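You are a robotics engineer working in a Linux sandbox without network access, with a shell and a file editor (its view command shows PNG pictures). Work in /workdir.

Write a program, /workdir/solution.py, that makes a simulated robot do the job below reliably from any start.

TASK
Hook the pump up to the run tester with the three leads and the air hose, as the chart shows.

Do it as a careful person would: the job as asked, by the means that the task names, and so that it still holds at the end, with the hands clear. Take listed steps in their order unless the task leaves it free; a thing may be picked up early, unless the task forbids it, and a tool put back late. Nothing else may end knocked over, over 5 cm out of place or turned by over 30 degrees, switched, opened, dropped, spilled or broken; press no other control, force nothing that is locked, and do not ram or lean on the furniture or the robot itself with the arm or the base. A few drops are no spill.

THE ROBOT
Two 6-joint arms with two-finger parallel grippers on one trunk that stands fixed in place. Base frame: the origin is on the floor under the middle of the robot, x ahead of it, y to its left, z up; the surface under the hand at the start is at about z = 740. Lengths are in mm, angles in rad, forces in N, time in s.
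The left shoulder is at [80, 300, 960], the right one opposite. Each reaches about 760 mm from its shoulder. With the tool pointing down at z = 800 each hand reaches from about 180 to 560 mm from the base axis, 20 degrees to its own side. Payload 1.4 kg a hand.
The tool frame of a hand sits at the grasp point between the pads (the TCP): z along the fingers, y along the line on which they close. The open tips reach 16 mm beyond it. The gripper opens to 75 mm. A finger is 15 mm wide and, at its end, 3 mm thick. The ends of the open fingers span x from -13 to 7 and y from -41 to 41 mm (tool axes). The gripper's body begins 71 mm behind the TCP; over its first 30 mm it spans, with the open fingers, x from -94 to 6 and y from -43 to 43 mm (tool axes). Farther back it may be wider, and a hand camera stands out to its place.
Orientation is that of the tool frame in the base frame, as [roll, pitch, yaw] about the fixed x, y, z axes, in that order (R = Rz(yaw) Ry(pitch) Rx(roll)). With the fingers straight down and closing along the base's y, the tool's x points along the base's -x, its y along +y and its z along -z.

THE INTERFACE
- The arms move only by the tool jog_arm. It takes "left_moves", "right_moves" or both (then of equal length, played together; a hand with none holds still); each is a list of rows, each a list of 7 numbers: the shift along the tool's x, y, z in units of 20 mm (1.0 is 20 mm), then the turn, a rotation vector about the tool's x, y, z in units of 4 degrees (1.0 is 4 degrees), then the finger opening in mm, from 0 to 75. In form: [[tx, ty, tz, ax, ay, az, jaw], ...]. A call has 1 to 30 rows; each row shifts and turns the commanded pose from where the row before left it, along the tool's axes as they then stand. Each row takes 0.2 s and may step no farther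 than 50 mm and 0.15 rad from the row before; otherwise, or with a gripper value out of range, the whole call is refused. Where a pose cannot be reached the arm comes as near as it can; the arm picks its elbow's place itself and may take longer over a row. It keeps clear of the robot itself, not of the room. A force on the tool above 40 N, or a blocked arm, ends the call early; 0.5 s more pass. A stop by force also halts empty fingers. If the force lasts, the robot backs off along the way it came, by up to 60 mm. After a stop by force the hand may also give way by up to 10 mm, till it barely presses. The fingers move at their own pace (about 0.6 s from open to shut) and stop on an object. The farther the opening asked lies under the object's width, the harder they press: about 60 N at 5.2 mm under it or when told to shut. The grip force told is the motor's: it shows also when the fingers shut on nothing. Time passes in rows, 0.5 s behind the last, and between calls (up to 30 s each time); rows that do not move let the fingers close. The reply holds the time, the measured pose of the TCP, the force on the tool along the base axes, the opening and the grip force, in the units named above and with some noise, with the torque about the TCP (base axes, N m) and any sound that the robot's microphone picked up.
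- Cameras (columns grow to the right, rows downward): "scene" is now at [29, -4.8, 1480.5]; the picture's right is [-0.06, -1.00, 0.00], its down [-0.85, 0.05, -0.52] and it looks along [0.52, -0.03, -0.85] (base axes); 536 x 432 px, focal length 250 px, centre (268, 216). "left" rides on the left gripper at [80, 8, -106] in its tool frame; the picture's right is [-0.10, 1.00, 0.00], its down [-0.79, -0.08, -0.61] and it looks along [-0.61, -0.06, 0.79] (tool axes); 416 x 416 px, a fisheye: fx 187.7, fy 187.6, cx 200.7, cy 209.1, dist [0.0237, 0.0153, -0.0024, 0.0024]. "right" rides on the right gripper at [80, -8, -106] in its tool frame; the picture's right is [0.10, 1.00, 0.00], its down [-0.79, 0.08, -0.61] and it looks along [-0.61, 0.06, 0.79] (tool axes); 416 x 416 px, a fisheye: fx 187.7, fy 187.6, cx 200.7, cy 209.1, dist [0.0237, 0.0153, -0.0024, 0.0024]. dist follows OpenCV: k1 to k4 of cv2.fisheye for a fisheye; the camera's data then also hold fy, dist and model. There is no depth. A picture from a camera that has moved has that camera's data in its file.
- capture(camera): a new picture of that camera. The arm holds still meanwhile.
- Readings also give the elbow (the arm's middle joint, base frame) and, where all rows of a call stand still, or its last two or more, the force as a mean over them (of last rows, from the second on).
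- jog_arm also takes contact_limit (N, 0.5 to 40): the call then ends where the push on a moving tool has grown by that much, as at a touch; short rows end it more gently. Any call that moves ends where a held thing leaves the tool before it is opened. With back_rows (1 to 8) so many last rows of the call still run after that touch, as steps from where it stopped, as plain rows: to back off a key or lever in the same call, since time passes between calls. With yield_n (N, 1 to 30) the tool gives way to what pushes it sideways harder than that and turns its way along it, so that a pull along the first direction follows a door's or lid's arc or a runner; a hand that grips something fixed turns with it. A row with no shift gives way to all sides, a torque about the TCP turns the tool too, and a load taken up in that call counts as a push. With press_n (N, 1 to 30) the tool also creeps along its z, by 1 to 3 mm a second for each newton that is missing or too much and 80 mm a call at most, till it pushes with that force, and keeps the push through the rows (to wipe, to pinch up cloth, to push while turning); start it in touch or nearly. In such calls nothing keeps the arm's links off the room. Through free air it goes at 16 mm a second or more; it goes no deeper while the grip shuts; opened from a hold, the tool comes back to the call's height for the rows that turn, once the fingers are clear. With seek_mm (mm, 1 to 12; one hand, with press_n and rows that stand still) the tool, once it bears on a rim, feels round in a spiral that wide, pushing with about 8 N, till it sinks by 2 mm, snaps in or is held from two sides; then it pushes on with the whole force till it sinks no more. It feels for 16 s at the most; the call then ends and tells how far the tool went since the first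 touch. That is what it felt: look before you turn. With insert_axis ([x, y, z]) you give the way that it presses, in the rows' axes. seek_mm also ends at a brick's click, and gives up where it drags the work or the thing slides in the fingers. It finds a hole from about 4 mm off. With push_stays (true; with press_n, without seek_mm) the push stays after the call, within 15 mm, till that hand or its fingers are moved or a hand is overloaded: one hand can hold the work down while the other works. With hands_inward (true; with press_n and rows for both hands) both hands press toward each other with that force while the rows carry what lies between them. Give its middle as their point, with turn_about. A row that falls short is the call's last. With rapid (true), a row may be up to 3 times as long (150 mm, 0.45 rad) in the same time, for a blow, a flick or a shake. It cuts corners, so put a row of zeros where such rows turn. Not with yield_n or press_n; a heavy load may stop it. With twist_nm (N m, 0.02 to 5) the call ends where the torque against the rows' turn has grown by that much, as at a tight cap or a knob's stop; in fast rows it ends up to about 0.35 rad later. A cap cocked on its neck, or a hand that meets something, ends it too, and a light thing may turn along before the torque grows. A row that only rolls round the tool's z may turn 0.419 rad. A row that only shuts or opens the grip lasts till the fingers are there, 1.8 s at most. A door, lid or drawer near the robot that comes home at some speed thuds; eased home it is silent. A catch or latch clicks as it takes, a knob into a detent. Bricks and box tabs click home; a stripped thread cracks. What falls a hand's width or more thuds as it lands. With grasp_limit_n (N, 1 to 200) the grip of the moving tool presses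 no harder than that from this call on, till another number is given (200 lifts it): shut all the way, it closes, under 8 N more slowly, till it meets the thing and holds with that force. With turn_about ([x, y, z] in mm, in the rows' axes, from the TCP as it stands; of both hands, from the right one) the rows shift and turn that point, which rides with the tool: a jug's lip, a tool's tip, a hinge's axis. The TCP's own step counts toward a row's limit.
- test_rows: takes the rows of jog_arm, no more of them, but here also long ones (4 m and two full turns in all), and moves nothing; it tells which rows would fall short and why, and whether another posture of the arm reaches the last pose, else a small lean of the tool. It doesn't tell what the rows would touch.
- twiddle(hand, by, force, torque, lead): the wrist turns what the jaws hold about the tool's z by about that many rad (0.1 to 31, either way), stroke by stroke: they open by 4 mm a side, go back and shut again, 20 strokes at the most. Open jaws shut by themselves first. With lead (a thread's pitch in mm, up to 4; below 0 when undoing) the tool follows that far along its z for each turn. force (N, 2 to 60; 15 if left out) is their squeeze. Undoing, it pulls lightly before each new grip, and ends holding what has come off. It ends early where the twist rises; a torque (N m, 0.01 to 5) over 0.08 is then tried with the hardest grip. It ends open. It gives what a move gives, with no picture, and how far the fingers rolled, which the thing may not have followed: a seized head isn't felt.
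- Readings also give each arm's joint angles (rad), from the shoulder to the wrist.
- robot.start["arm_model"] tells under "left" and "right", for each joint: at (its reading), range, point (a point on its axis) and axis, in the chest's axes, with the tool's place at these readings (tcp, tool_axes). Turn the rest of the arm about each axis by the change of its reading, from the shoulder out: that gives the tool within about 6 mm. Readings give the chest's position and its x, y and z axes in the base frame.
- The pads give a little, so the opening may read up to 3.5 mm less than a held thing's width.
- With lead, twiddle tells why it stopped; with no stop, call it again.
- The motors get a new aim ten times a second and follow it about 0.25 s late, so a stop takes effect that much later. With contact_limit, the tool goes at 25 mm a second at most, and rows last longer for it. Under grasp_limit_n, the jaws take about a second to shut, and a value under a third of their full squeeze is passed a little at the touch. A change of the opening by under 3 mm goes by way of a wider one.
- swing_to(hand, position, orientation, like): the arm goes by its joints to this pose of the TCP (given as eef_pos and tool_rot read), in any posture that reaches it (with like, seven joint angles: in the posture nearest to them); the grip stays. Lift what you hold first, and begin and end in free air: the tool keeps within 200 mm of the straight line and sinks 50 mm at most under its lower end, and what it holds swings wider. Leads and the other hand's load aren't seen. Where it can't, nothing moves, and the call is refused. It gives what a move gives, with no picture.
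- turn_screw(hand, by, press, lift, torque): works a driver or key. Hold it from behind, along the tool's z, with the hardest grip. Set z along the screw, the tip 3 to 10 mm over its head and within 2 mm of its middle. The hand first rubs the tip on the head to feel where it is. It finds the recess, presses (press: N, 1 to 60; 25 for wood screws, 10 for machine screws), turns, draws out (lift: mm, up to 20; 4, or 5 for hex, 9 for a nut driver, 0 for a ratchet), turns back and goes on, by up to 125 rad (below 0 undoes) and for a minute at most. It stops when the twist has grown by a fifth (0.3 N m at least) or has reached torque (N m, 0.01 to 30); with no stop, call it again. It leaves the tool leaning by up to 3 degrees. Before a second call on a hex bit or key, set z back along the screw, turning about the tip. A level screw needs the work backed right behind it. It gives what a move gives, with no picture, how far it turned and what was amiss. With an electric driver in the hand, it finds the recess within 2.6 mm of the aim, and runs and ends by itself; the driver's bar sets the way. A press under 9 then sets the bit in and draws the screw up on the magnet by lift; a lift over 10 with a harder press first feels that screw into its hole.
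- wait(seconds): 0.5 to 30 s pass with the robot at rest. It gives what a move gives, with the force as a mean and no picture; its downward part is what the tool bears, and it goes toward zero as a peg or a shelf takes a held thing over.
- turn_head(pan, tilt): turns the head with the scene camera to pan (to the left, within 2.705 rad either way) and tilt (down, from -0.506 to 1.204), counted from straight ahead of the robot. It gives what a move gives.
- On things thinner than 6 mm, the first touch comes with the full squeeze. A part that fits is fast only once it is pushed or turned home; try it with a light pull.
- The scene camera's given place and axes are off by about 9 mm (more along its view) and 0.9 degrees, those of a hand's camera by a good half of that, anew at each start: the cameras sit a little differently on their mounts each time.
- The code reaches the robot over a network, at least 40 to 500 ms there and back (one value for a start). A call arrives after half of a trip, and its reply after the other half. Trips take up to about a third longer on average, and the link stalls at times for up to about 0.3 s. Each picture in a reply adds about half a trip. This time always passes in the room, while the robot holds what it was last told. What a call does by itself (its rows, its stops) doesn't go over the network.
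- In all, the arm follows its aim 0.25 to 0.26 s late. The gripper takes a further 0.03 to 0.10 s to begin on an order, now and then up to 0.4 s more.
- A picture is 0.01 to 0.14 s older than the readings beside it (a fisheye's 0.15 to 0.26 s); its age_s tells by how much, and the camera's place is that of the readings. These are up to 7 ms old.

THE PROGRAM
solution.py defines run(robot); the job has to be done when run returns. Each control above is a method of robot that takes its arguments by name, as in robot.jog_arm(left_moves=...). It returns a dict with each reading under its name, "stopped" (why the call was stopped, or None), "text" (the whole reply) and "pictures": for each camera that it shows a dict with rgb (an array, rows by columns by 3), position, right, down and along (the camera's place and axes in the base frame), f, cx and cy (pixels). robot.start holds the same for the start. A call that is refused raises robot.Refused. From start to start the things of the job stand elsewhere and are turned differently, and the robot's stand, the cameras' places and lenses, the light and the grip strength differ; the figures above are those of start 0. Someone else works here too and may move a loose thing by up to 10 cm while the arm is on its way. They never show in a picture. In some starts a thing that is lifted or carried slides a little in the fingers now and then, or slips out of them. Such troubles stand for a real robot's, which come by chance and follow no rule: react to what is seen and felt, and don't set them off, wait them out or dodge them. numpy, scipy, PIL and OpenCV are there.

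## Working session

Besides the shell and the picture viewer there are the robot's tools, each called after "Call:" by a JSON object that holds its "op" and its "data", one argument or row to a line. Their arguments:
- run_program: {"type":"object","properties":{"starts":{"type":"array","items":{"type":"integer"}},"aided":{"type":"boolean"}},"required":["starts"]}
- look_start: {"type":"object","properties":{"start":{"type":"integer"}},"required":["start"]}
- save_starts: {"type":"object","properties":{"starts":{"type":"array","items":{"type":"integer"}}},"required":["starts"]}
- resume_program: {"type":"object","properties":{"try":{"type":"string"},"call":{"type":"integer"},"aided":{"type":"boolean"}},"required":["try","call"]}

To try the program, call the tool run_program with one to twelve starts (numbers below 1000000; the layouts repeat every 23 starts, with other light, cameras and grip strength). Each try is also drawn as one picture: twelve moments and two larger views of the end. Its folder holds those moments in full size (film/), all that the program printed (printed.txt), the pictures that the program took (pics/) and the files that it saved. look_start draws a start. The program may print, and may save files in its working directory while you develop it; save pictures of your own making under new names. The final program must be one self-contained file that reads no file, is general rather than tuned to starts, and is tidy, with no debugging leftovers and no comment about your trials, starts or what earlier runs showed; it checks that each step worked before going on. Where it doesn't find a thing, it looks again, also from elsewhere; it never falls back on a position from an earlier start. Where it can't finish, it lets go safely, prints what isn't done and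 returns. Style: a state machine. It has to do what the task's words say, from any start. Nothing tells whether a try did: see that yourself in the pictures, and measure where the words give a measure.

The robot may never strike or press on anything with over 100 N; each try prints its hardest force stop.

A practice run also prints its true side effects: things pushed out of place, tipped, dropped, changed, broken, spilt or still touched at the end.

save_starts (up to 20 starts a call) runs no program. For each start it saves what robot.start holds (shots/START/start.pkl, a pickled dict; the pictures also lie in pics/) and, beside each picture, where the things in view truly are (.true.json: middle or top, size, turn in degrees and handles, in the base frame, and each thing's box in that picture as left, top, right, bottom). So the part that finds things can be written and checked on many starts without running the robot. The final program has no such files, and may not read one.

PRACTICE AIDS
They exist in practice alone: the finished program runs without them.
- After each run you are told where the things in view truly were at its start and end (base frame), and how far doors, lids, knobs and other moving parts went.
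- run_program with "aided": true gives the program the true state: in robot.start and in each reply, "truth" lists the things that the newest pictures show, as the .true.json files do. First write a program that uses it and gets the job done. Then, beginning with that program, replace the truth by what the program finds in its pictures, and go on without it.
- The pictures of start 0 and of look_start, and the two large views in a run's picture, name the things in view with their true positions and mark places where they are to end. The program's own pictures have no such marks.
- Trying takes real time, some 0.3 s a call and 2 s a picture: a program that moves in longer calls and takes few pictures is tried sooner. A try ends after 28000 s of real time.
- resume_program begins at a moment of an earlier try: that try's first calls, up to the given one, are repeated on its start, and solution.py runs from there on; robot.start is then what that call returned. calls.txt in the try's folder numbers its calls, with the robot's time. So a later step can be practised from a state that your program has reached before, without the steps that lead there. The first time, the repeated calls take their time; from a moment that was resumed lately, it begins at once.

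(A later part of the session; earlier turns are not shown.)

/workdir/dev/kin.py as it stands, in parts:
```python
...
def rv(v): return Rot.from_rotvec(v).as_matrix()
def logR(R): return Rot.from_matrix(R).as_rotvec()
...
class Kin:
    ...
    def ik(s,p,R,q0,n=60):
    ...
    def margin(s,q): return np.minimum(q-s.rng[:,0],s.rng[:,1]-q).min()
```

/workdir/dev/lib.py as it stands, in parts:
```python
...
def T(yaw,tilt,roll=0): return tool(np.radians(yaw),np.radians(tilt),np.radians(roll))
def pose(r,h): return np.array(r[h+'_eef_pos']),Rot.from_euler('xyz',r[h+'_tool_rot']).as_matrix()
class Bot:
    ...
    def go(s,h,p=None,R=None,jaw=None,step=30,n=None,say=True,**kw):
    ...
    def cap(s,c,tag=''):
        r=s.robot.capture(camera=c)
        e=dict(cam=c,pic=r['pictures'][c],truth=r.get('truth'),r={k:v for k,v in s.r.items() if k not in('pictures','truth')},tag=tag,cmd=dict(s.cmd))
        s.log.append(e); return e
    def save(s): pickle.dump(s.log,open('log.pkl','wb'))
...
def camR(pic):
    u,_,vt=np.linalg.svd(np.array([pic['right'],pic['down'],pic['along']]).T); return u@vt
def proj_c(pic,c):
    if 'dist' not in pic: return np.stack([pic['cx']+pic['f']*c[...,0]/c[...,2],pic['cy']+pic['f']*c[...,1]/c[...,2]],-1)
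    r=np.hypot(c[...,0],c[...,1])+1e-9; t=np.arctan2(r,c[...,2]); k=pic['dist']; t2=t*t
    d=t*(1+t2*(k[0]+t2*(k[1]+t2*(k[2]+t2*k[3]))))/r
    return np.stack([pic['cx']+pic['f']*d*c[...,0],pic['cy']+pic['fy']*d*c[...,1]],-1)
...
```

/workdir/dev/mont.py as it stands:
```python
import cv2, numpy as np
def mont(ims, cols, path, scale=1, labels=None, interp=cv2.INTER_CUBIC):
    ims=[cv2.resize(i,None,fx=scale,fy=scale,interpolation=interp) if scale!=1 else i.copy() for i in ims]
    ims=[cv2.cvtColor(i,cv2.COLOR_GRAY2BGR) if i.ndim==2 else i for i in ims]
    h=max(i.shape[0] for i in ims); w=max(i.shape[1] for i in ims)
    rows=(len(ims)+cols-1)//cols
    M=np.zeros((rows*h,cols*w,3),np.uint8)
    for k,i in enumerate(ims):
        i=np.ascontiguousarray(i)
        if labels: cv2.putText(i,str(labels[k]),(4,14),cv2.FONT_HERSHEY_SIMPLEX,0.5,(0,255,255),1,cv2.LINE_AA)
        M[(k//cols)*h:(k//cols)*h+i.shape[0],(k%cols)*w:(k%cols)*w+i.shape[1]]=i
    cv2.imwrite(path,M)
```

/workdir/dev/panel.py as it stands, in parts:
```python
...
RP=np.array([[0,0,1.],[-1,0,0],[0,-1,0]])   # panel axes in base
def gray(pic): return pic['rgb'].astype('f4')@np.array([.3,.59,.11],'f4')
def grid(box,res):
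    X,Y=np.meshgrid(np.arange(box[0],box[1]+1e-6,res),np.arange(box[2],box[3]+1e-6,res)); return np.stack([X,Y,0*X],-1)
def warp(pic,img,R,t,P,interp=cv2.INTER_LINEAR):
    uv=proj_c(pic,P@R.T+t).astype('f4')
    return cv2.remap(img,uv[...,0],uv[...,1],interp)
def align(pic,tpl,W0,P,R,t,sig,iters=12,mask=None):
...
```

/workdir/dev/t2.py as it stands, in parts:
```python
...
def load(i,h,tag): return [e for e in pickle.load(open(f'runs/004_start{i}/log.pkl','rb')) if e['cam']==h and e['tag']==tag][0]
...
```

View /workdir/v/a.png

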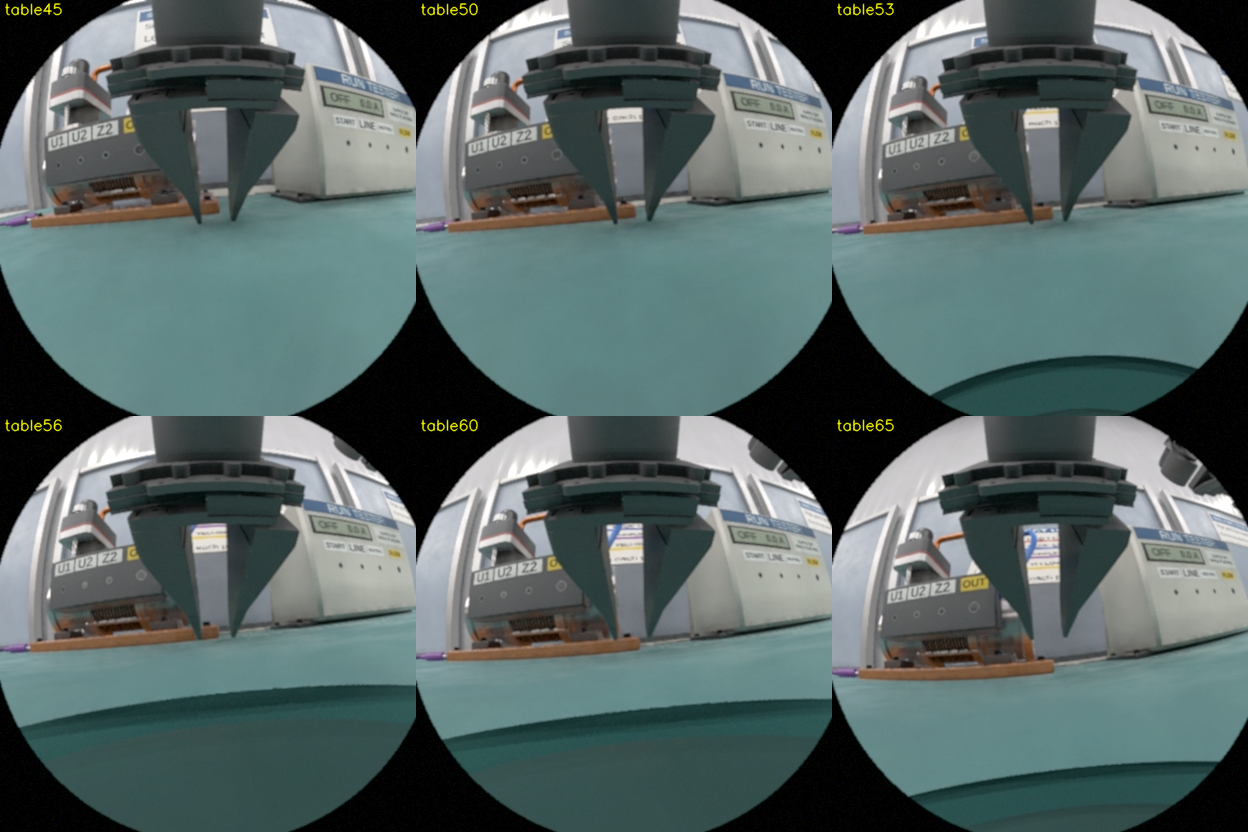

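```bash
cd /workdir; cat > dev/t8.py <<'E'
import sys,glob,pickle,warnings,json; sys.path.insert(0,'dev'); warnings.simplefilter('ignore')
from lib import *
np.set_printoptions(suppress=True,linewidth=200)
s=pickle.load(open('shots/0/start.pkl','rb'))
K={h:Kin(s['arm_model'][h]) for h in ('left','right')}
def best(h,p,R):
    k=K[h]; sg=1 if h=='left' else -1
    a=-sg*np.arctan2(p[1]-300*sg,p[0]-60)
    q,e=k.ik(np.array(p,float),R,[a,.6,1.5,.5,1.57,0])
    return (k.margin(q) if e<.5 else -1),q
for px in (537,587):
  for py in (72,172,272):
    for h,nm,p in (('right','U2',(px-69,py+16,803)),('right','OUT',(px-69,py-48,803)),('left','LINE',(px-80,py-276,813)),('left','START',(px-80,py-240,813)),('left','U1',(px-69,py+46,803)),('right','FLOW',(px-80,py-360,813))):
        sg=1 if h=='right' else -1
        print(px,py,h,nm,' '.join(f'{r}:{best(h,p,T(0,47,sg*r))[0]:.2f}' for r in (0,15,30,45,60)),best(h,p,T(0,47,sg*30))[1].round(2))
print('pick margins')
for i in range(23):
    Tt={}
    for c in ['scene','left','right']:
        for t in json.load(open(f'shots/{i}/pics/000_{c}.true.json'))['things']: Tt[(t['name'],tuple(t['centre']))]=t
    o=''
    for k,t in sorted(Tt.items()):
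        if 'plug' not in t['name']: continue
        h='left' if t['name'][0] in 'rp' else 'right'; yaw=t['yaw']+(-90 if h=='left' else 90)
        p=np.array(t['centre'])+[0,0,8]-12*np.array([np.cos(np.radians(yaw)),np.sin(np.radians(yaw)),0])
        m,q=best(h,p,T(yaw,47)); m2,_=best(h,p+[0,0,80],T(yaw,30))
        o+=f" {t['name'][0]}{m:5.2f}/{m2:5.2f}"
    print(i,o)
E
time python3 dev/t8.py
```

```text
537 72 right U2 0:0.93 15:1.10 30:1.18 45:0.88 60:0.55 [ 0.78  0.78  1.79 -0.34  1.85  0.88]
537 72 right OUT 0:0.99 15:1.17 30:1.03 45:0.76 60:0.43 [ 0.67  0.67  2.02 -0.47  1.76  0.81]
537 72 left LINE 0:-1.00 15:0.81 30:1.04 45:0.95 60:0.82 [0.95 1.02 1.24 0.   1.98 0.99]
537 72 left START 0:0.62 15:1.02 30:1.10 45:0.98 60:0.73 [ 0.91  0.91  1.46 -0.12  1.95  0.96]
537 72 left U1 0:0.90 15:0.79 30:0.71 45:0.63 60:0.32 [ 0.33  0.51  2.35 -0.65  1.49  0.61]
537 72 right FLOW 0:0.62 15:0.62 30:0.63 45:0.65 60:0.59 [-0.2   0.4   2.42 -0.52  1.07  0.26]
537 172 right U2 0:-1.00 15:0.92 30:1.04 45:0.97 60:0.78 [ 0.92  1.02  1.3  -0.06  1.96  0.97]
537 172 right OUT 0:0.91 15:1.06 30:1.15 45:0.96 60:0.62 [ 0.84  0.85  1.64 -0.25  1.89  0.91]
537 172 left LINE 0:0.91 15:1.07 30:1.15 45:0.92 60:0.58 [ 0.83  0.76  1.77 -0.29  1.88  0.91]
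537 172 left START 0:0.94 15:1.11 30:1.15 45:0.85 60:0.51 [ 0.77  0.69  1.91 -0.37  1.84  0.87]
537 172 left U1 0:0.71 15:0.67 30:0.64 45:0.62 60:0.44 [ 0.03  0.46  2.42 -0.64  1.25  0.42]
537 172 right FLOW 0:0.72 15:0.65 30:0.60 45:0.57 60:0.39 [ 0.13  0.4   2.46 -0.63  1.32  0.48]
537 272 right U2 0:-1.00 15:-1.00 30:-1.00 45:0.73 60:0.76 [1.02 1.44 0.43 0.41 2.03 1.04]
537 272 right OUT 0:-1.00 15:0.37 30:0.92 45:0.95 60:0.81 [0.96 1.14 1.05 0.08 1.99 1.  ]
537 272 left LINE 0:0.99 15:1.09 30:0.93 45:0.74 60:0.40 [ 0.65  0.59  2.12 -0.49  1.74  0.79]
537 272 left START 0:1.03 15:0.97 30:0.84 45:0.69 60:0.36 [ 0.57  0.54  2.22 -0.55  1.68  0.75]
537 272 left U1 0:0.66 15:0.68 30:0.71 45:0.74 60:0.54 [-0.28  0.48  2.34 -0.48  1.01  0.19]
537 272 right FLOW 0:0.95 15:0.82 30:0.71 45:0.64 60:0.32 [ 0.43  0.47  2.34 -0.61  1.56  0.66]
587 72 right U2 0:0.98 15:1.12 30:1.18 45:0.99 60:0.68 [ 0.71  0.88  1.58 -0.24  1.79  0.83]
587 72 right OUT 0:1.03 15:1.22 30:1.16 45:0.88 60:0.57 [ 0.6   0.77  1.81 -0.37  1.7   0.77]
587 72 left LINE 0:-1.00 15:-1.00 30:0.90 45:0.97 60:0.84 [0.88 1.16 0.97 0.12 1.93 0.94]
587 72 left START 0:-1.00 15:0.84 30:1.03 45:1.01 60:0.84 [ 0.84  1.03  1.23 -0.02  1.89  0.91]
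587 72 left U1 0:1.11 15:1.01 30:0.93 45:0.77 60:0.49 [ 0.29  0.62  2.13 -0.54  1.45  0.58]
587 72 right FLOW 0:0.84 15:0.84 30:0.85 45:0.83 60:0.63 [-0.17  0.52  2.21 -0.43  1.09  0.28]
587 172 right U2 0:-1.00 15:0.46 30:0.91 45:0.96 60:0.85 [0.85 1.15 1.03 0.06 1.9  0.92]
587 172 right OUT 0:0.70 15:1.02 30:1.10 45:1.05 60:0.75 [ 0.76  0.96  1.42 -0.15  1.83  0.87]
587 172 left LINE 0:0.95 15:1.12 30:1.19 45:1.02 60:0.70 [ 0.75  0.87  1.56 -0.2   1.82  0.86]
587 172 left START 0:0.98 15:1.16 30:1.24 45:0.95 60:0.63 [ 0.69  0.8   1.71 -0.28  1.78  0.82]
587 172 left U1 0:0.93 15:0.89 30:0.86 45:0.84 60:0.59 [ 0.03  0.58  2.19 -0.52  1.24  0.42]
587 172 right FLOW 0:0.93 15:0.87 30:0.82 45:0.79 60:0.54 [ 0.11  0.52  2.24 -0.53  1.31  0.47]
587 272 right U2 0:-1.00 15:-1.00 30:-1.00 45:-1.00 60:0.59 [0.95 1.63 0.07 0.55 1.98 0.99]
587 272 right OUT 0:-1.00 15:-1.00 30:0.64 45:0.85 60:0.84 [0.89 1.33 0.68 0.25 1.93 0.95]
587 272 left LINE 0:1.04 15:1.23 30:1.14 45:0.85 60:0.54 [ 0.58  0.69  1.92 -0.4   1.68  0.75]
587 272 left START 0:1.08 15:1.17 30:1.04 45:0.81 60:0.51 [ 0.5   0.64  2.01 -0.45  1.62  0.71]
587 272 left U1 0:0.89 15:0.91 30:0.93 45:0.78 60:0.58 [-0.24  0.6   2.12 -0.39  1.04  0.22]
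587 272 right FLOW 0:1.15 15:1.03 30:0.93 45:0.78 60:0.48 [ 0.37  0.58  2.13 -0.51  1.52  0.63]
pick margins
0  b 0.43/ 0.65 b 0.48/ 0.66 h 0.71/ 0.87 h 0.72/ 0.82 p 0.81/ 0.76 p 0.80/ 0.56 r 0.37/ 0.56 r 0.39/ 0.55
1  b 0.31/ 0.52 b 0.33/ 0.51 h 0.81/ 0.99 h 0.79/ 0.88 p-1.00/ 0.10 p 0.03/ 0.22 r 0.10/ 0.32 r 0.14/ 0.34
2  b 0.22/ 0.40 b 0.25/ 0.26 h 0.51/ 0.67 h 0.50/ 0.65 p 0.52/ 0.66 p 0.46/ 0.59 r 0.44/ 0.61 r 0.44/ 0.60
3  b-1.00/ 0.09 b 0.47/ 0.63 h 0.77/ 1.10 h 0.89/ 1.04 p 0.60/ 0.71 p 0.59/ 0.64 r 0.43/ 0.61 r 0.43/ 0.59
4  b 0.20/ 0.51 b 0.31/ 0.56 h 0.40/ 0.66 h 0.64/ 0.85 p 0.26/ 0.47 p 0.29/ 0.48 r 0.28/ 0.49 r 0.31/ 0.49
5  b 0.76/ 0.73 b 0.76/ 0.55 h 0.49/ 0.64 h 0.52/ 0.65 p 0.55/ 0.68 p 0.73/ 0.79 r 0.42/ 0.62 r 0.45/ 0.62
6  b 0.07/ 0.34 b 0.04/ 0.29 h 0.60/ 0.73 h 0.59/ 0.71 p 0.50/ 0.66 p 0.50/ 0.64 r 0.60/ 0.89 r 0.77/ 1.05
7  b 0.24/ 0.60 b 0.31/ 0.66 h 0.58/ 0.63 h 0.57/ 0.46 p-1.00/-1.00 p-1.00/-1.00 r 0.11/ 0.39 r 0.16/ 0.40
8  b-1.00/ 0.12 b-1.00/ 0.18 h 0.18/ 0.39 h 0.21/ 0.40 p 0.25/ 0.47 p 0.28/ 0.47 r 0.52/ 0.84 r 0.66/ 0.97
9  b 0.58/ 0.71 b 0.60/ 0.75 h 0.62/ 0.98 h 0.76/ 1.11 p-1.00/-1.00 p-1.00/-1.00 r-1.00/-1.00 r-1.00/-1.00
10  b 0.89/ 1.14 b 0.99/ 1.10 h 0.76/ 0.98 h 0.75/ 0.92 p 0.22/ 0.40 p 0.24/ 0.41 r-1.00/-1.00 r-1.00/-1.00
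11  b 0.68/ 0.77 b 0.66/ 0.67 h 0.77/ 0.99 h 0.76/ 0.90 p-1.00/-1.00 p-1.00/-1.00 r 0.47/ 0.80 r 0.61/ 0.92
12  b 0.84/ 1.13 b 0.88/ 1.03 h 0.01/ 0.21 h 0.04/ 0.20 p-1.00/-1.00 r-1.00/-1.00 r-1.00/-1.00
13  b 0.68/ 0.95 b 0.84/ 1.07 h 0.70/ 0.74 h 0.68/ 0.60 p-1.00/-1.00 p-1.00/-1.00 r-1.00/ 0.23 r 0.02/ 0.27
14  b 0.50/ 0.47 b 0.46/ 0.19 h 0.80/ 1.16 h 0.94/ 1.13 p-1.00/ 0.11 p-1.00/ 0.14 r 0.26/ 0.47 r 0.29/ 0.47
15  b 0.57/ 0.72 b 0.56/ 0.69 h 0.69/ 0.96 h 0.83/ 1.05 p-1.00/-1.00 p-1.00/-1.00 r-1.00/ 0.04 r-1.00/ 0.10
16  b 0.30/ 0.58 b 0.23/ 0.48 h 0.57/ 0.90 h 0.75/ 1.06 p 0.25/ 0.45 p 0.42/ 0.56 r-1.00/-1.00 r-1.00/ 0.05
17  b 0.44/ 0.66 b 0.49/ 0.67 h 0.48/ 0.80 h 0.62/ 0.93 p-1.00/-1.00 p-1.00/-1.00 r 0.11/ 0.35 r 0.15/ 0.37
18  b-1.00/ 0.01 b-1.00/ 0.06 h 0.67/ 0.80 h 0.65/ 0.77 p 0.03/ 0.24 p 0.19/ 0.37 r 0.78/ 0.95 r 0.77/ 0.83
19  b 0.01/ 0.25 b 0.06/ 0.27 h 0.75/ 0.82 h 0.64/ 0.58 p 0.72/ 0.71 p 0.70/ 0.56 r 0.49/ 0.65 r 0.49/ 0.63
20  b 0.19/ 0.39 b 0.24/ 0.42 h 0.42/ 0.59 h 0.43/ 0.58 p 0.58/ 0.69 p 0.58/ 0.59 r 0.46/ 0.69 r 0.65/ 0.86
21  b 0.67/ 0.78 b 0.65/ 0.75 h 0.94/ 1.07 h 0.90/ 0.96 p-1.00/ 0.08 p 0.00/ 0.20 r-1.00/-1.00 r-1.00/-1.00
22  b-1.00/ 0.27 b 0.05/ 0.31 h 0.30/ 0.48 h 0.32/ 0.48 p 0.82/ 0.95 p 0.80/ 0.83 r 0.51/ 0.75 r 0.70/ 0.92
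real	0m7.966s
user	0m7.525s
sys	0m0.305s
```

```bash
cd /workdir; cat >> dev/lib.py <<'E'
PUMP={0:(587,72),1:(587,272),2:(587,122),3:(587,122),4:(537,122),5:(587,222),6:(537,172),7:(587,222),8:(537,172),9:(537,222),10:(587,172),11:(587,222),12:(587,222),13:(587,272),14:(587,272),15:(587,222),16:(537,222),17:(537,172),18:(587,72),19:(587,122),20:(537,172),21:(587,272),22:(587,122)}
def startno(): return int(os.getcwd().split('start')[-1].split('_')[0])
HULL=np.array([[6,0,16],[-8,0,16],[6,45,-65],[6,-45,-65],[-94,45,-71],[-94,-45,-71],[-94,45,-101],[-94,-45,-101],[95,0,-100],[80,20,-106],[80,-20,-106],[-100,0,-200],[10,0,-200]],float)
E
cat > solution.py <<'E'
import sys; sys.path.insert(0,'/workdir/dev')
from lib import *
def run(robot):
    sys.stdout=open('out.txt','w')
    b=Bot(robot); n=startno(); px,py=PUMP[n%23]; rng=np.random.default_rng(n)
    for h,s in (('left',1),('right',-1)):
        b.go(h,[b.cmd[h][0][0],b.cmd[h][0][1],max(950,b.cmd[h][0][2])],T(0,0))
        b.go(h,[240,480*s,1030],T(0,0))
    b.cap('scene','scene')
    for h,s,c in (('left',1,np.array([px-46,py,805])),('right',-1,np.array([px-57,py-300,830]))):
        k=Kin(robot.start['arm_model'][h]); yc=(py-130)
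        b.go(h,[330,300*s,930],T(0,0)); b.go(h,[330,yc+s*70,860],T(0,-5))
        for j in (75,40,13): b.go(h,jaw=j,n=4); b.cap(h,f'jaw')
        b.go(h,[330,yc+s*70,900],T(0,20))
        cnt=0
        while cnt<14:
            yaw=rng.uniform(-55,55); el=rng.uniform(0,40); d=rng.uniform(140,260); off=rng.uniform(12,35)
            v=np.array([np.cos(np.radians(yaw))*np.cos(np.radians(el)),np.sin(np.radians(yaw))*np.cos(np.radians(el)),-np.sin(np.radians(el))])
            R=T(yaw+rng.uniform(-25,25),57-el+off,rng.uniform(-25,25)); p=c-d*v-R@[80,8*s,-106]
            H=HULL@R.T+p
            if H[:,0].max()>px-57-35 or H[:,2].min()<790: continue
            q,e=k.ik(p,R,[-s*np.arctan2(p[1]-300*s,p[0]-60),.6,1.5,.5,1.57,0])
            if e>.5 or k.margin(q)<.25: continue
            p0,R0=b.cmd[h]; w=logR(R0.T@R); ok=True
            for a in np.linspace(0,1,8):
                H=HULL@(R0@rv(w*a)).T+p0+(p-p0)*a
                if H[:,0].max()>px-57-25 or H[:,2].min()<775: ok=False
            if not ok: continue
            b.go(h,p,R); b.cap(h,'cal'); cnt+=1
        b.go(h,[330,yc+s*70,900],T(0,20))
        b.go(h,[240,480*s,1030],T(0,0))
    b.save(); sys.stdout.close(); sys.stdout=sys.__stdout__
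E
```

```text
(no output)
```

Call:
{"op": "run_program", "data": {
  "starts": [0,3,7,9,13,17],
  "aided": true
}}

```text
start 0: the program ran to its end; ended at 113 s after 83 calls; force stops 0; side effects: none; picture: runs/007_start0/film.png
truly, at the start (base frame, mm): red test lead middle [414.0, 245.0, 743.0]; red plug middle [347.0, 119.0, 746.0], turned -19.0 degrees; red plug middle [388.0, 105.0, 746.0], turned -19.0 degrees; blue test lead middle [329.0, -387.0, 743.0]; blue plug middle [328.0, -244.0, 746.0], turned -8.0 degrees; blue plug middle [372.0, -251.0, 746.0], turned -10.0 degrees; purple test lead middle [516.0, 383.0, 743.0]; purple plug middle [567.0, 249.0, 746.0], turned 30.0 degrees; purple plug middle [605.0, 270.0, 746.0], turned 30.0 degrees; yellow air hose middle [362.0, -301.0, 745.0]; hose plug middle [352.0, -159.0, 747.0], turned -3.0 degrees; hose plug middle [396.0, -162.0, 747.0], turned -3.0 degrees; finished twin pump middle [587.0, 72.0, 859.0], turned -90.0 degrees; hook-up chart middle [791.0, -92.0, 948.0], turned -88.0 degrees
truly, at the end (base frame, mm): red test lead middle [414.0, 245.0, 743.0]; red plug middle [347.0, 119.0, 746.0], turned -19.0 degrees; red plug middle [388.0, 105.0, 746.0], turned -19.0 degrees; blue test lead middle [329.0, -387.0, 743.0]; blue plug middle [328.0, -244.0, 746.0], turned -8.0 degrees; blue plug middle [372.0, -251.0, 746.0], turned -10.0 degrees; purple test lead middle [516.0, 383.0, 743.0]; purple plug middle [567.0, 249.0, 746.0], turned 30.0 degrees; purple plug middle [605.0, 270.0, 746.0], turned 30.0 degrees; yellow air hose middle [362.0, -301.0, 745.0]; hose plug middle [352.0, -159.0, 747.0], turned -3.0 degrees; hose plug middle [396.0, -162.0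, 747.0], turned -3.0 degrees

start 3: the program ran to its end; ended at 103 s after 83 calls; force stops 0; side effects: none; picture: runs/007_start3/film.png
truly, at the start (base frame, mm): red test lead middle [386.0, 404.0, 743.0]; red plug middle [388.0, 261.0, 746.0], turned 9.0 degrees; red plug middle [431.0, 268.0, 746.0], turned 9.0 degrees; blue test lead middle [397.0, -277.0, 743.0]; blue plug middle [342.0, -152.0, 746.0], turned 38.0 degrees; blue plug middle [382.0, -136.0, 746.0], turned 11.0 degrees; purple test lead middle [469.0, 252.0, 743.0]; purple plug middle [427.0, 114.0, 746.0], turned -8.0 degrees; purple plug middle [471.0, 108.0, 746.0], turned -8.0 degrees; yellow air hose middle [396.0, -328.0, 746.0]; hose plug middle [462.0, -200.0, 748.0], turned -41.0 degrees; hose plug middle [497.0, -227.0, 747.0], turned -36.0 degrees; finished twin pump middle [587.0, 122.0, 859.0], turned -90.0 degrees
truly, at the end (base frame, mm): red test lead middle [386.0, 404.0, 743.0]; red plug middle [388.0, 261.0, 746.0], turned 9.0 degrees; red plug middle [431.0, 268.0, 746.0], turned 9.0 degrees; blue test lead middle [397.0, -277.0, 743.0]; blue plug middle [342.0, -152.0, 746.0], turned 38.0 degrees; blue plug middle [382.0, -136.0, 746.0], turned 11.0 degrees; purple test lead middle [469.0, 252.0, 743.0]; purple plug middle [427.0, 114.0, 746.0], turned -8.0 degrees; purple plug middle [471.0, 108.0, 746.0], turned -8.0 degrees; yellow air hose middle [396.0, -328.0, 746.0]; hose plug middle [462.0, -200.0, 748.0], turned -41.0 degrees; hose plug middle [497.0, -227.0, 747.0], turned -36.0 degrees

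start 7: the program ran to its end; ended at 105 s after 83 calls; force stops 0; side effects: none; picture: runs/007_start7/film.png
truly, at the start (base frame, mm): red test lead middle [357.0, 352.0, 743.0]; red plug middle [308.0, 217.0, 746.0], turned -11.0 degrees; red plug middle [352.0, 209.0, 746.0], turned -11.0 degrees; blue test lead middle [222.0, -190.0, 733.0]; blue plug middle [261.0, -53.0, 746.0], turned -28.0 degrees; blue plug middle [300.0, -74.0, 746.0], turned -28.0 degrees; purple test lead middle [546.0, 463.0, 743.0]; purple plug middle [447.0, 358.0, 746.0], turned -35.0 degrees; purple plug middle [484.0, 334.0, 746.0], turned -34.0 degrees; yellow air hose middle [512.0, -223.0, 744.0]; hose plug middle [464.0, -89.0, 747.0], turned 11.0 degrees; hose plug middle [508.0, -80.0, 747.0], turned 11.0 degrees; finished twin pump middle [587.0, 222.0, 859.0], turned -90.0 degrees
truly, at the end (base frame, mm): red test lead middle [357.0, 352.0, 743.0]; red plug middle [308.0, 217.0, 746.0], turned -11.0 degrees; red plug middle [352.0, 209.0, 746.0], turned -11.0 degrees; blue test lead middle [222.0, -190.0, 733.0]; blue plug middle [261.0, -53.0, 746.0], turned -28.0 degrees; blue plug middle [300.0, -74.0, 746.0], turned -28.0 degrees; purple test lead middle [546.0, 463.0, 743.0]; purple plug middle [447.0, 358.0, 746.0], turned -35.0 degrees; purple plug middle [484.0, 334.0, 746.0], turned -34.0 degrees; yellow air hose middle [512.0, -223.0, 744.0]; hose plug middle [464.0, -89.0, 747.0], turned 11.0 degrees; hose plug middle [508.0, -80.0, 747.0], turned 11.0 degrees

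start 9: the program ran to its end; ended at 109 s after 83 calls; force stops 0; side effects: none; picture: runs/007_start9/film.png
truly, at the start (base frame, mm): red test lead middle [394.0, 461.0, 743.0]; red plug middle [312.0, 344.0, 746.0], turned -26.0 degrees; red plug middle [352.0, 325.0, 746.0], turned -26.0 degrees; blue test lead middle [305.0, -176.0, 743.0]; blue plug middle [215.0, -65.0, 746.0], turned 30.0 degrees; blue plug middle [253.0, -43.0, 746.0], turned 30.0 degrees; purple test lead middle [546.0, 556.0, 743.0]; purple plug middle [505.0, 419.0, 746.0], turned -8.0 degrees; purple plug middle [549.0, 413.0, 746.0], turned -8.0 degrees; yellow air hose middle [340.0, -221.0, 746.0]; hose plug middle [406.0, -94.0, 748.0], turned -40.0 degrees; hose plug middle [443.0, -120.0, 747.0], turned -36.0 degrees; finished twin pump middle [537.0, 222.0, 859.0], turned -90.0 degrees
truly, at the end (base frame, mm): red test lead middle [394.0, 461.0, 743.0]; red plug middle [312.0, 344.0, 746.0], turned -26.0 degrees; red plug middle [352.0, 325.0, 746.0], turned -26.0 degrees; blue test lead middle [305.0, -176.0, 743.0]; blue plug middle [215.0, -65.0, 746.0], turned 30.0 degrees; blue plug middle [253.0, -43.0, 746.0], turned 30.0 degrees; purple test lead middle [546.0, 556.0, 743.0]; purple plug middle [505.0, 419.0, 746.0], turned -8.0 degrees; purple plug middle [549.0, 413.0, 746.0], turned -8.0 degrees; yellow air hose middle [340.0, -221.0, 746.0]; hose plug middle [406.0, -94.0, 748.0], turned -40.0 degrees; hose plug middle [443.0, -120.0, 747.0], turned -36.0 degrees

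start 13: the program ran to its end; ended at 131 s after 83 calls; force stops 0; side effects: none; picture: runs/007_start13/film.png
truly, at the start (base frame, mm): red test lead middle [345.0, 427.0, 743.0]; red plug middle [315.0, 287.0, 746.0], turned -3.0 degrees; red plug middle [358.0, 285.0, 746.0], turned -3.0 degrees; blue test lead middle [364.0, -247.0, 743.0]; blue plug middle [376.0, -105.0, 746.0], turned -14.0 degrees; blue plug middle [418.0, -115.0, 746.0], turned -14.0 degrees; purple test lead middle [591.0, 575.0, 743.0]; purple plug middle [504.0, 462.0, 746.0], turned -29.0 degrees; purple plug middle [543.0, 441.0, 746.0], turned -28.0 degrees; yellow air hose middle [491.0, -279.0, 744.0]; hose plug middle [469.0, -138.0, 747.0], turned 0.0 degrees; hose plug middle [513.0, -138.0, 747.0], turned 0.0 degrees; finished twin pump middle [587.0, 272.0, 859.0], turned -90.0 degrees
truly, at the end (base frame, mm): red test lead middle [345.0, 427.0, 743.0]; red plug middle [315.0, 287.0, 746.0], turned -3.0 degrees; red plug middle [358.0, 285.0, 746.0], turned -3.0 degrees; blue test lead middle [364.0, -247.0, 743.0]; blue plug middle [376.0, -105.0, 746.0], turned -14.0 degrees; blue plug middle [418.0, -115.0, 746.0], turned -14.0 degrees; purple test lead middle [591.0, 575.0, 743.0]; purple plug middle [504.0, 462.0, 746.0], turned -29.0 degrees; purple plug middle [543.0, 441.0, 746.0], turned -28.0 degrees; yellow air hose middle [491.0, -279.0, 744.0]; hose plug middle [469.0, -138.0, 747.0], turned 0.0 degrees; hose plug middle [513.0, -138.0, 747.0], turned 0.0 degrees

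start 17: the program ran to its end; ended at 144 s after 83 calls; force stops 0; side effects: none; picture: runs/007_start17/film.png
truly, at the start (base frame, mm): red test lead middle [363.0, 284.0, 743.0]; red plug middle [334.0, 156.0, 746.0], turned -24.0 degrees; red plug middle [375.0, 138.0, 746.0], turned -24.0 degrees; blue test lead middle [334.0, -342.0, 743.0]; blue plug middle [310.0, -201.0, 747.0], turned 1.0 degrees; blue plug middle [361.0, -201.0, 746.0], turned -1.0 degrees; purple test lead middle [529.0, 489.0, 743.0]; purple plug middle [462.0, 362.0, 746.0], turned -19.0 degrees; purple plug middle [504.0, 348.0, 746.0], turned -19.0 degrees; yellow air hose middle [307.0, -227.0, 745.0]; hose plug middle [340.0, -89.0, 747.0], turned -21.0 degrees; hose plug middle [381.0, -105.0, 747.0], turned -22.0 degrees; finished twin pump middle [537.0, 172.0, 859.0], turned -90.0 degrees
truly, at the end (base frame, mm): red test lead middle [363.0, 284.0, 743.0]; red plug middle [334.0, 156.0, 746.0], turned -24.0 degrees; red plug middle [375.0, 138.0, 746.0], turned -24.0 degrees; blue test lead middle [334.0, -342.0, 743.0]; blue plug middle [310.0, -201.0, 747.0], turned 1.0 degrees; blue plug middle [361.0, -201.0, 746.0], turned -1.0 degrees; purple test lead middle [529.0, 489.0, 743.0]; purple plug middle [462.0, 362.0, 746.0], turned -19.0 degrees; purple plug middle [504.0, 348.0, 746.0], turned -19.0 degrees; yellow air hose middle [307.0, -227.0, 745.0]; hose plug middle [340.0, -89.0, 747.0], turned -21.0 degrees; hose plug middle [381.0, -105.0, 747.0], turned -22.0 degrees
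```

```bash
cd /workdir; cat >> dev/panel.py <<'E'
FING=np.array([[6,0,17],[6,3,17],[-8,0,16],[5,8,-5],[4,25,-55],[4,26,-70],[4,2,-70],[-70,-1,-50],[-85,20,-70]],float)
def gmask(pic,Rc,tc,j,margin):
    m=np.zeros((416,416),'u1')
    for sg in (1,-1):
        q=FING*[1,sg,1]+[0,sg*j/2,0]
        cv2.fillConvexPoly(m,cv2.convexHull(proj_c(pic,(q-tc)@Rc).round().astype('i4')),1)
    q=np.array([[6,-48,-68],[6,0,-68],[6,48,-68],[-90,48,-68],[-90,0,-68],[-90,-48,-68],[6,-45,-100],[6,45,-100],[-20,-30,-170],[-20,30,-170]],float)
    cv2.fillConvexPoly(m,cv2.convexHull(proj_c(pic,(q-tc)@Rc).round().astype('i4')),1)
    m=cv2.dilate(m,cv2.getStructuringElement(cv2.MORPH_ELLIPSE,(2*margin+1,)*2))
    yy,xx=np.mgrid[:416,:416]; m[np.hypot(xx-pic['cx'],yy-pic['cy'])>205]=1
    return (1-m).astype('f4')
def emask(e,margin=8):
    pic=e['pic']; h=e['cam']; p,R=pose(e['r'],h)
    return gmask(pic,R.T@camR(pic),R.T@(pic['position']-p),e['r'][h+'_opening'],margin)
def rewarp(col,box,H):
    P=grid(box,.5)
    q=cv2.perspectiveTransform(P[...,:2].reshape(1,-1,2),np.linalg.inv(H)).reshape(*P.shape[:2],2)
    q=((q-[box[0],box[2]])*2).astype('f4'); return cv2.remap(col.astype('f4'),q[...,0],q[...,1],cv2.INTER_CUBIC,borderMode=cv2.BORDER_REPLICATE)
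def coarse(pic,tpl,box,O,mask):
    best=(-1,); g=gray(pic); res=1.5
    t=cv2.resize(tpl,None,fx=.5/res,fy=.5/res,interpolation=cv2.INTER_AREA)
    R0=camR(pic).T@RP
    for dx in (-14,0,14):
        for a in (-5,0,5):
            R=R0@Rz(np.radians(a)); t0=camR(pic).T@(np.array(O)+[dx,0,0]-pic['position'])
            b=(box[0]-45,box[1]+45,box[2]-36,box[3]+36)
            im=warp(pic,g,R,t0,grid(b,res))
            s=cv2.matchTemplate(im,t,cv2.TM_CCOEFF_NORMED); _,v,_,l=cv2.minMaxLoc(s)
            if v>best[0]: best=(v,R,t0+R@np.array([l[0]*res-45+.5,l[1]*res-36+.5,0]))
    return best
E
cat > dev/t9.py <<'E'
import os; os.environ['OPENBLAS_NUM_THREADS']='1'
import sys,glob,pickle,warnings; sys.path.insert(0,'dev'); warnings.simplefilter('ignore')
from mont import *
from panel import *
from scipy.sparse import lil_matrix
np.set_printoptions(suppress=True,linewidth=200)
res=pickle.load(open('dev/tpl1.pkl','rb')); HH=pickle.load(open('dev/tplH.pkl','rb'))
n=sys.argv[1]; h='left' if n=='pump' else 'right'
box=res[n]['box']; P=grid(box,.5); col=rewarp(res[n]['col'],box,HH[n][0])
E=[]
for i in (0,3,7,9,13,17):
    for e in pickle.load(open(f'runs/007_start{i}/log.pkl','rb')):
        if e['cam']==h and e['tag']=='cal': e['i']=i; E.append(e)
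for rnd in range(3):
    tpl=(col@[.3,.59,.11]).astype('f4'); W0=np.ones_like(tpl)
    S=np.zeros(P.shape[:2]+(3,)); N=np.zeros(P.shape[:2]); obs=[]
    gx=np.linspace(box[0]+8,box[1]-8,4); gy=np.linspace(box[2]+4,0,3); Q=np.array([(x,y) for x in gx for y in gy])
    for e in E:
        pic=e['pic']; m=emask(e); px,py=PUMP[e['i']]
        if rnd==0 or e['ncc']<.85:
            v,R,t=coarse(pic,tpl,box,[px-46,py+46,793] if n=='pump' else [px-57,py-240,805],m); sig=(2,1,0)
        else: R,t=e['R'],e['t']; sig=(0,)
        try: e['R'],e['t'],e['ncc'],e['vis']=align(pic,tpl[::2,::2],W0[::2,::2],P[::2,::2],R,t,sig,mask=m,iters=8)
        except Exception as x: e['ncc']=0; continue
        if not e['ncc']>.88: e['ncc']=0; continue
        I=warp(pic,pic['rgb'].astype('f4'),e['R'],e['t'],P,cv2.INTER_CUBIC); M=warp(pic,m,e['R'],e['t'],P)>.99
        gI=(I@[.3,.59,.11]).astype('f4'); g=tpl[M].mean()/gI[M].mean(); I*=g
        sharp=(cv2.Laplacian(gI*g,-1,ksize=5)[M]**2).mean()/(cv2.Laplacian(tpl,-1,ksize=5)[M]**2).mean()
        Ms=cv2.GaussianBlur(M.astype('f4'),(0,0),4)**4*M
        S+=I*Ms[...,None]*sharp**2; N+=Ms*sharp**2
        if M.mean()>.93:
            try: cc,H=cv2.findTransformECC(tpl,gI,np.eye(3,dtype='f4'),cv2.MOTION_HOMOGRAPHY,(3,40,1e-6),M.astype('u1'),1)
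            except cv2.error: continue
            q=cv2.perspectiveTransform(((Q-[box[0],box[2]])*2)[None],H.astype(float))[0]/2+[box[0],box[2]]
            obs.append((e,proj_c(pic,np.c_[q,0*q[:,0]]@e['R'].T+e['t'])))
    col=S/N[...,None]
    def Hm(x): return np.array([[1,x[0],0],[0,1+x[1],0],[x[2]/1000,x[3]/1000,1]])
    def f(x):
        q=cv2.perspectiveTransform(Q[None],Hm(x))[0]; q=np.c_[q,0*q[:,0]]
        return np.concatenate([(proj_c(e['pic'],q@(e['R']@rv(x[4+6*i:7+6*i]/100)).T+e['t']+x[7+6*i:10+6*i])-uv).ravel() for i,(e,uv) in enumerate(obs)])
    sp=lil_matrix((24*len(obs),4+6*len(obs))); sp[:,:4]=1
    for i in range(len(obs)): sp[24*i:24*i+24,4+6*i:10+6*i]=1
    if rnd<2:
        s=least_squares(f,np.zeros(4+6*len(obs)),jac_sparsity=sp,x_scale='jac',loss='soft_l1',f_scale=.15,max_nfev=25)
        col=rewarp(col,box,Hm(s.x)); print(n,rnd,sum(e['ncc']>0 for e in E),len(obs),s.x[:4].round(4),np.median(np.abs(s.fun)).round(3))
pickle.dump(dict(col=col,E=E,box=box),open(f'dev/tpl_{n}.pkl','wb'))
E
(python3 dev/t9.py pump & python3 dev/t9.py tester; wait)
cat > dev/t10.py <<'E'
import os; os.environ['OPENBLAS_NUM_THREADS']='1'
import sys,glob,pickle,warnings; sys.path.insert(0,'dev'); warnings.simplefilter('ignore')
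from panel import *
np.set_printoptions(suppress=True,linewidth=200)
for n,h in (('pump','left'),('tester','right')):
    D=pickle.load(open(f'dev/tpl_{n}.pkl','rb'))
    for i in (0,3,7,9,13,17):
        E=[e for e in D['E'] if e['i']==i and e['ncc']>.9 and e['vis']>.6]
        st=pickle.load(open(f'shots/{i}/start.pkl','rb')); k=Kin(st['arm_model'][h])
        O=np.array([*PUMP[i],0])+([-46,46,793] if n=='pump' else [-57,-240,805])
        def f(x,raw=False):
            r=[]
            for e in E:
                q=np.array(e['r'][h+'_joint angles'])[IDX]; p0,R0=k.fk(q); p1,R1=k.fk(q+np.radians(x[:6]))
                pic=e['pic']; Rc=R0.T@camR(pic); tc=R0.T@(pic['position']-p0)
                Rw=R1@Rc@rv(np.radians(x[9:12])); C=p1+R1@(tc+x[6:9])
                Rt=RP@e['R'].T; Ct=O+x[12:15]+RP@(-e['R'].T@e['t'])*(1+x[15]/100)
                c=O+x[12:15]+RP@[50,-15,0]
                r.append(np.r_[Rw.T@(c-C)-Rt.T@(c-Ct),np.degrees(logR(Rt@Rw.T))])
            r=np.array(r)
            if raw: return r
            return np.r_[(r/[.7,.7,.7,.4,.4,.4]).ravel(),x[:6]/[.7,.7,.7,2,2,3],x[6:9]/3,x[9:12]/.3,x[12:15]/30,x[15]/3]
        s=least_squares(f,np.zeros(16),loss='soft_l1')
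        r=f(s.x,True); print(n,i,len(E),'dq',s.x[:6].round(1),'cam',s.x[6:12].round(1),'O',s.x[12:15].round(1),'sc',s.x[15].round(1),'rms',np.sqrt((r**2).mean(0)).round(1))
    e=E[0]; q=np.array(e['r'][h+'_joint angles'])[IDX]
    print(np.array([k.fk(np.array(e['r'][h+'_joint angles'])[IDX])[0]-pose(e['r'],h)[0] for e in E]).std(0))
E
time python3 dev/t10.py
```

```text
pump 0 60 60 [ 0.0075 -0.0189  0.0684  0.2992] 0.043
pump 1 77 76 [ 0.0108 -0.0033 -0.004   0.2355] 0.049
tester 0 75 68 [-0.0012  0.0006 -0.0324 -0.0239] 0.022
tester 1 83 73 [ 0.0045 -0.001   0.0117  0.0391] 0.02
pump 0 14 dq [-0.5 -0.1 -0.2  1.7 -0.  -0.2] cam [-0.9 -1.3 14.2 -0.6 -0.  -0. ] O [-12.9   4.9  10.6] sc -4.6 rms [0.7 0.9 0.8 0.3 0.8 0.3]
pump 3 14 dq [ 0.2  0.1  0.3 -1.6  2.5 -2.4] cam [-1.4  5.4 -1.9 -0.6 -0.  -0.1] O [-5.9  9.8  7.8] sc -5.3 rms [1.2 0.7 0.6 0.3 1.2 0.6]
pump 7 14 dq [-0.3 -0.6  0.6 -1.   1.7 -2.1] cam [ 0.5  0.8 -0.6 -0.4 -0.1 -0.1] O [-6.8 14.2  8.9] sc -3.9 rms [0.7 0.7 0.8 0.3 0.5 0.4]
pump 9 10 dq [-0.1 -1.  -0.  -3.3  2.  -2.5] cam [ 1.5 -4.2 -6.8 -0.9  0.1  0.2] O [ 7.1  9.1 11.3] sc -3.6 rms [1.1 0.9 0.9 0.3 0.9 0.4]
pump 13 13 dq [-0.4 -1.1 -0.1  0.7  0.7  1.2] cam [ 0.1 -1.  -1.1 -0.3 -0.   0. ] O [-8.4  9.  13.8] sc -4.3 rms [0.4 0.5 0.7 0.3 1.2 0.3]
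pump 17 11 dq [-0.8  0.  -0.2  0.4 -1.1 -5. ] cam [ 1.3  1.6 -3.6  0.   0.4  0.2] O [-7.6  7.6  7.6] sc -5.2 rms [0.8 0.5 0.8 0.2 0.3 0.5]
[0.19812473 0.26310801 0.30314086]
tester 0 14 dq [ 0.2 -0.3 -0.2  3.7  0.2  0.3] cam [-5.4 -1.5  5.7  0.   0.2  0.2] O [-12.8   2.5   0.1] sc 1.0 rms [0.8 0.5 0.7 0.1 0.2 0.2]
tester 3 14 dq [-0.1 -0.4  0.5  1.6 -0.5 -4.3] cam [-0.9  2.7  0.7 -0.  -0.  -0.1] O [-7.7 -2.4 -1.2] sc 0.5 rms [1.1 0.8 1.5 0.3 0.3 0.5]
tester 7 14 dq [ 0.4 -0.3  0.5 -0.1  1.1 -1.2] cam [-0.6  7.9  1.9 -0.2  0.3  0.1] O [-3.6  1.6 -2.9] sc 1.0 rms [0.8 0.6 0.9 0.2 0.3 0.3]
tester 9 14 dq [-0.3  0.4 -0.  -2.1 -1.1  2. ] cam [-0.9 -0.5  1.1 -0.1  0.   0.1] O [ 9.1  4.5 -4.6] sc 1.0 rms [1.  0.8 0.9 0.2 0.2 0.3]
tester 13 14 dq [-1.1 -0.   1.1 -0.1 -2.6  1.2] cam [12.4 -3.4 -4.  -0.8  0.2  0.3] O [-3.9  3.9 -7.2] sc 1.3 rms [0.7 0.8 0.8 0.4 0.9 0.4]
tester 17 14 dq [ 1.1  0.2  0.5 -2.3  3.3 -0.1] cam [ 2.   3.8 -4.9  0.   0.3  0.1] O [ 6.2 -0.2 -7.3] sc 1.0 rms [0.7 0.6 0.8 0.3 0.3 0.2]
[0.24317606 0.30884783 0.34254536]
real	0m45.899s
user	0m44.816s
sys	0m0.407s
```

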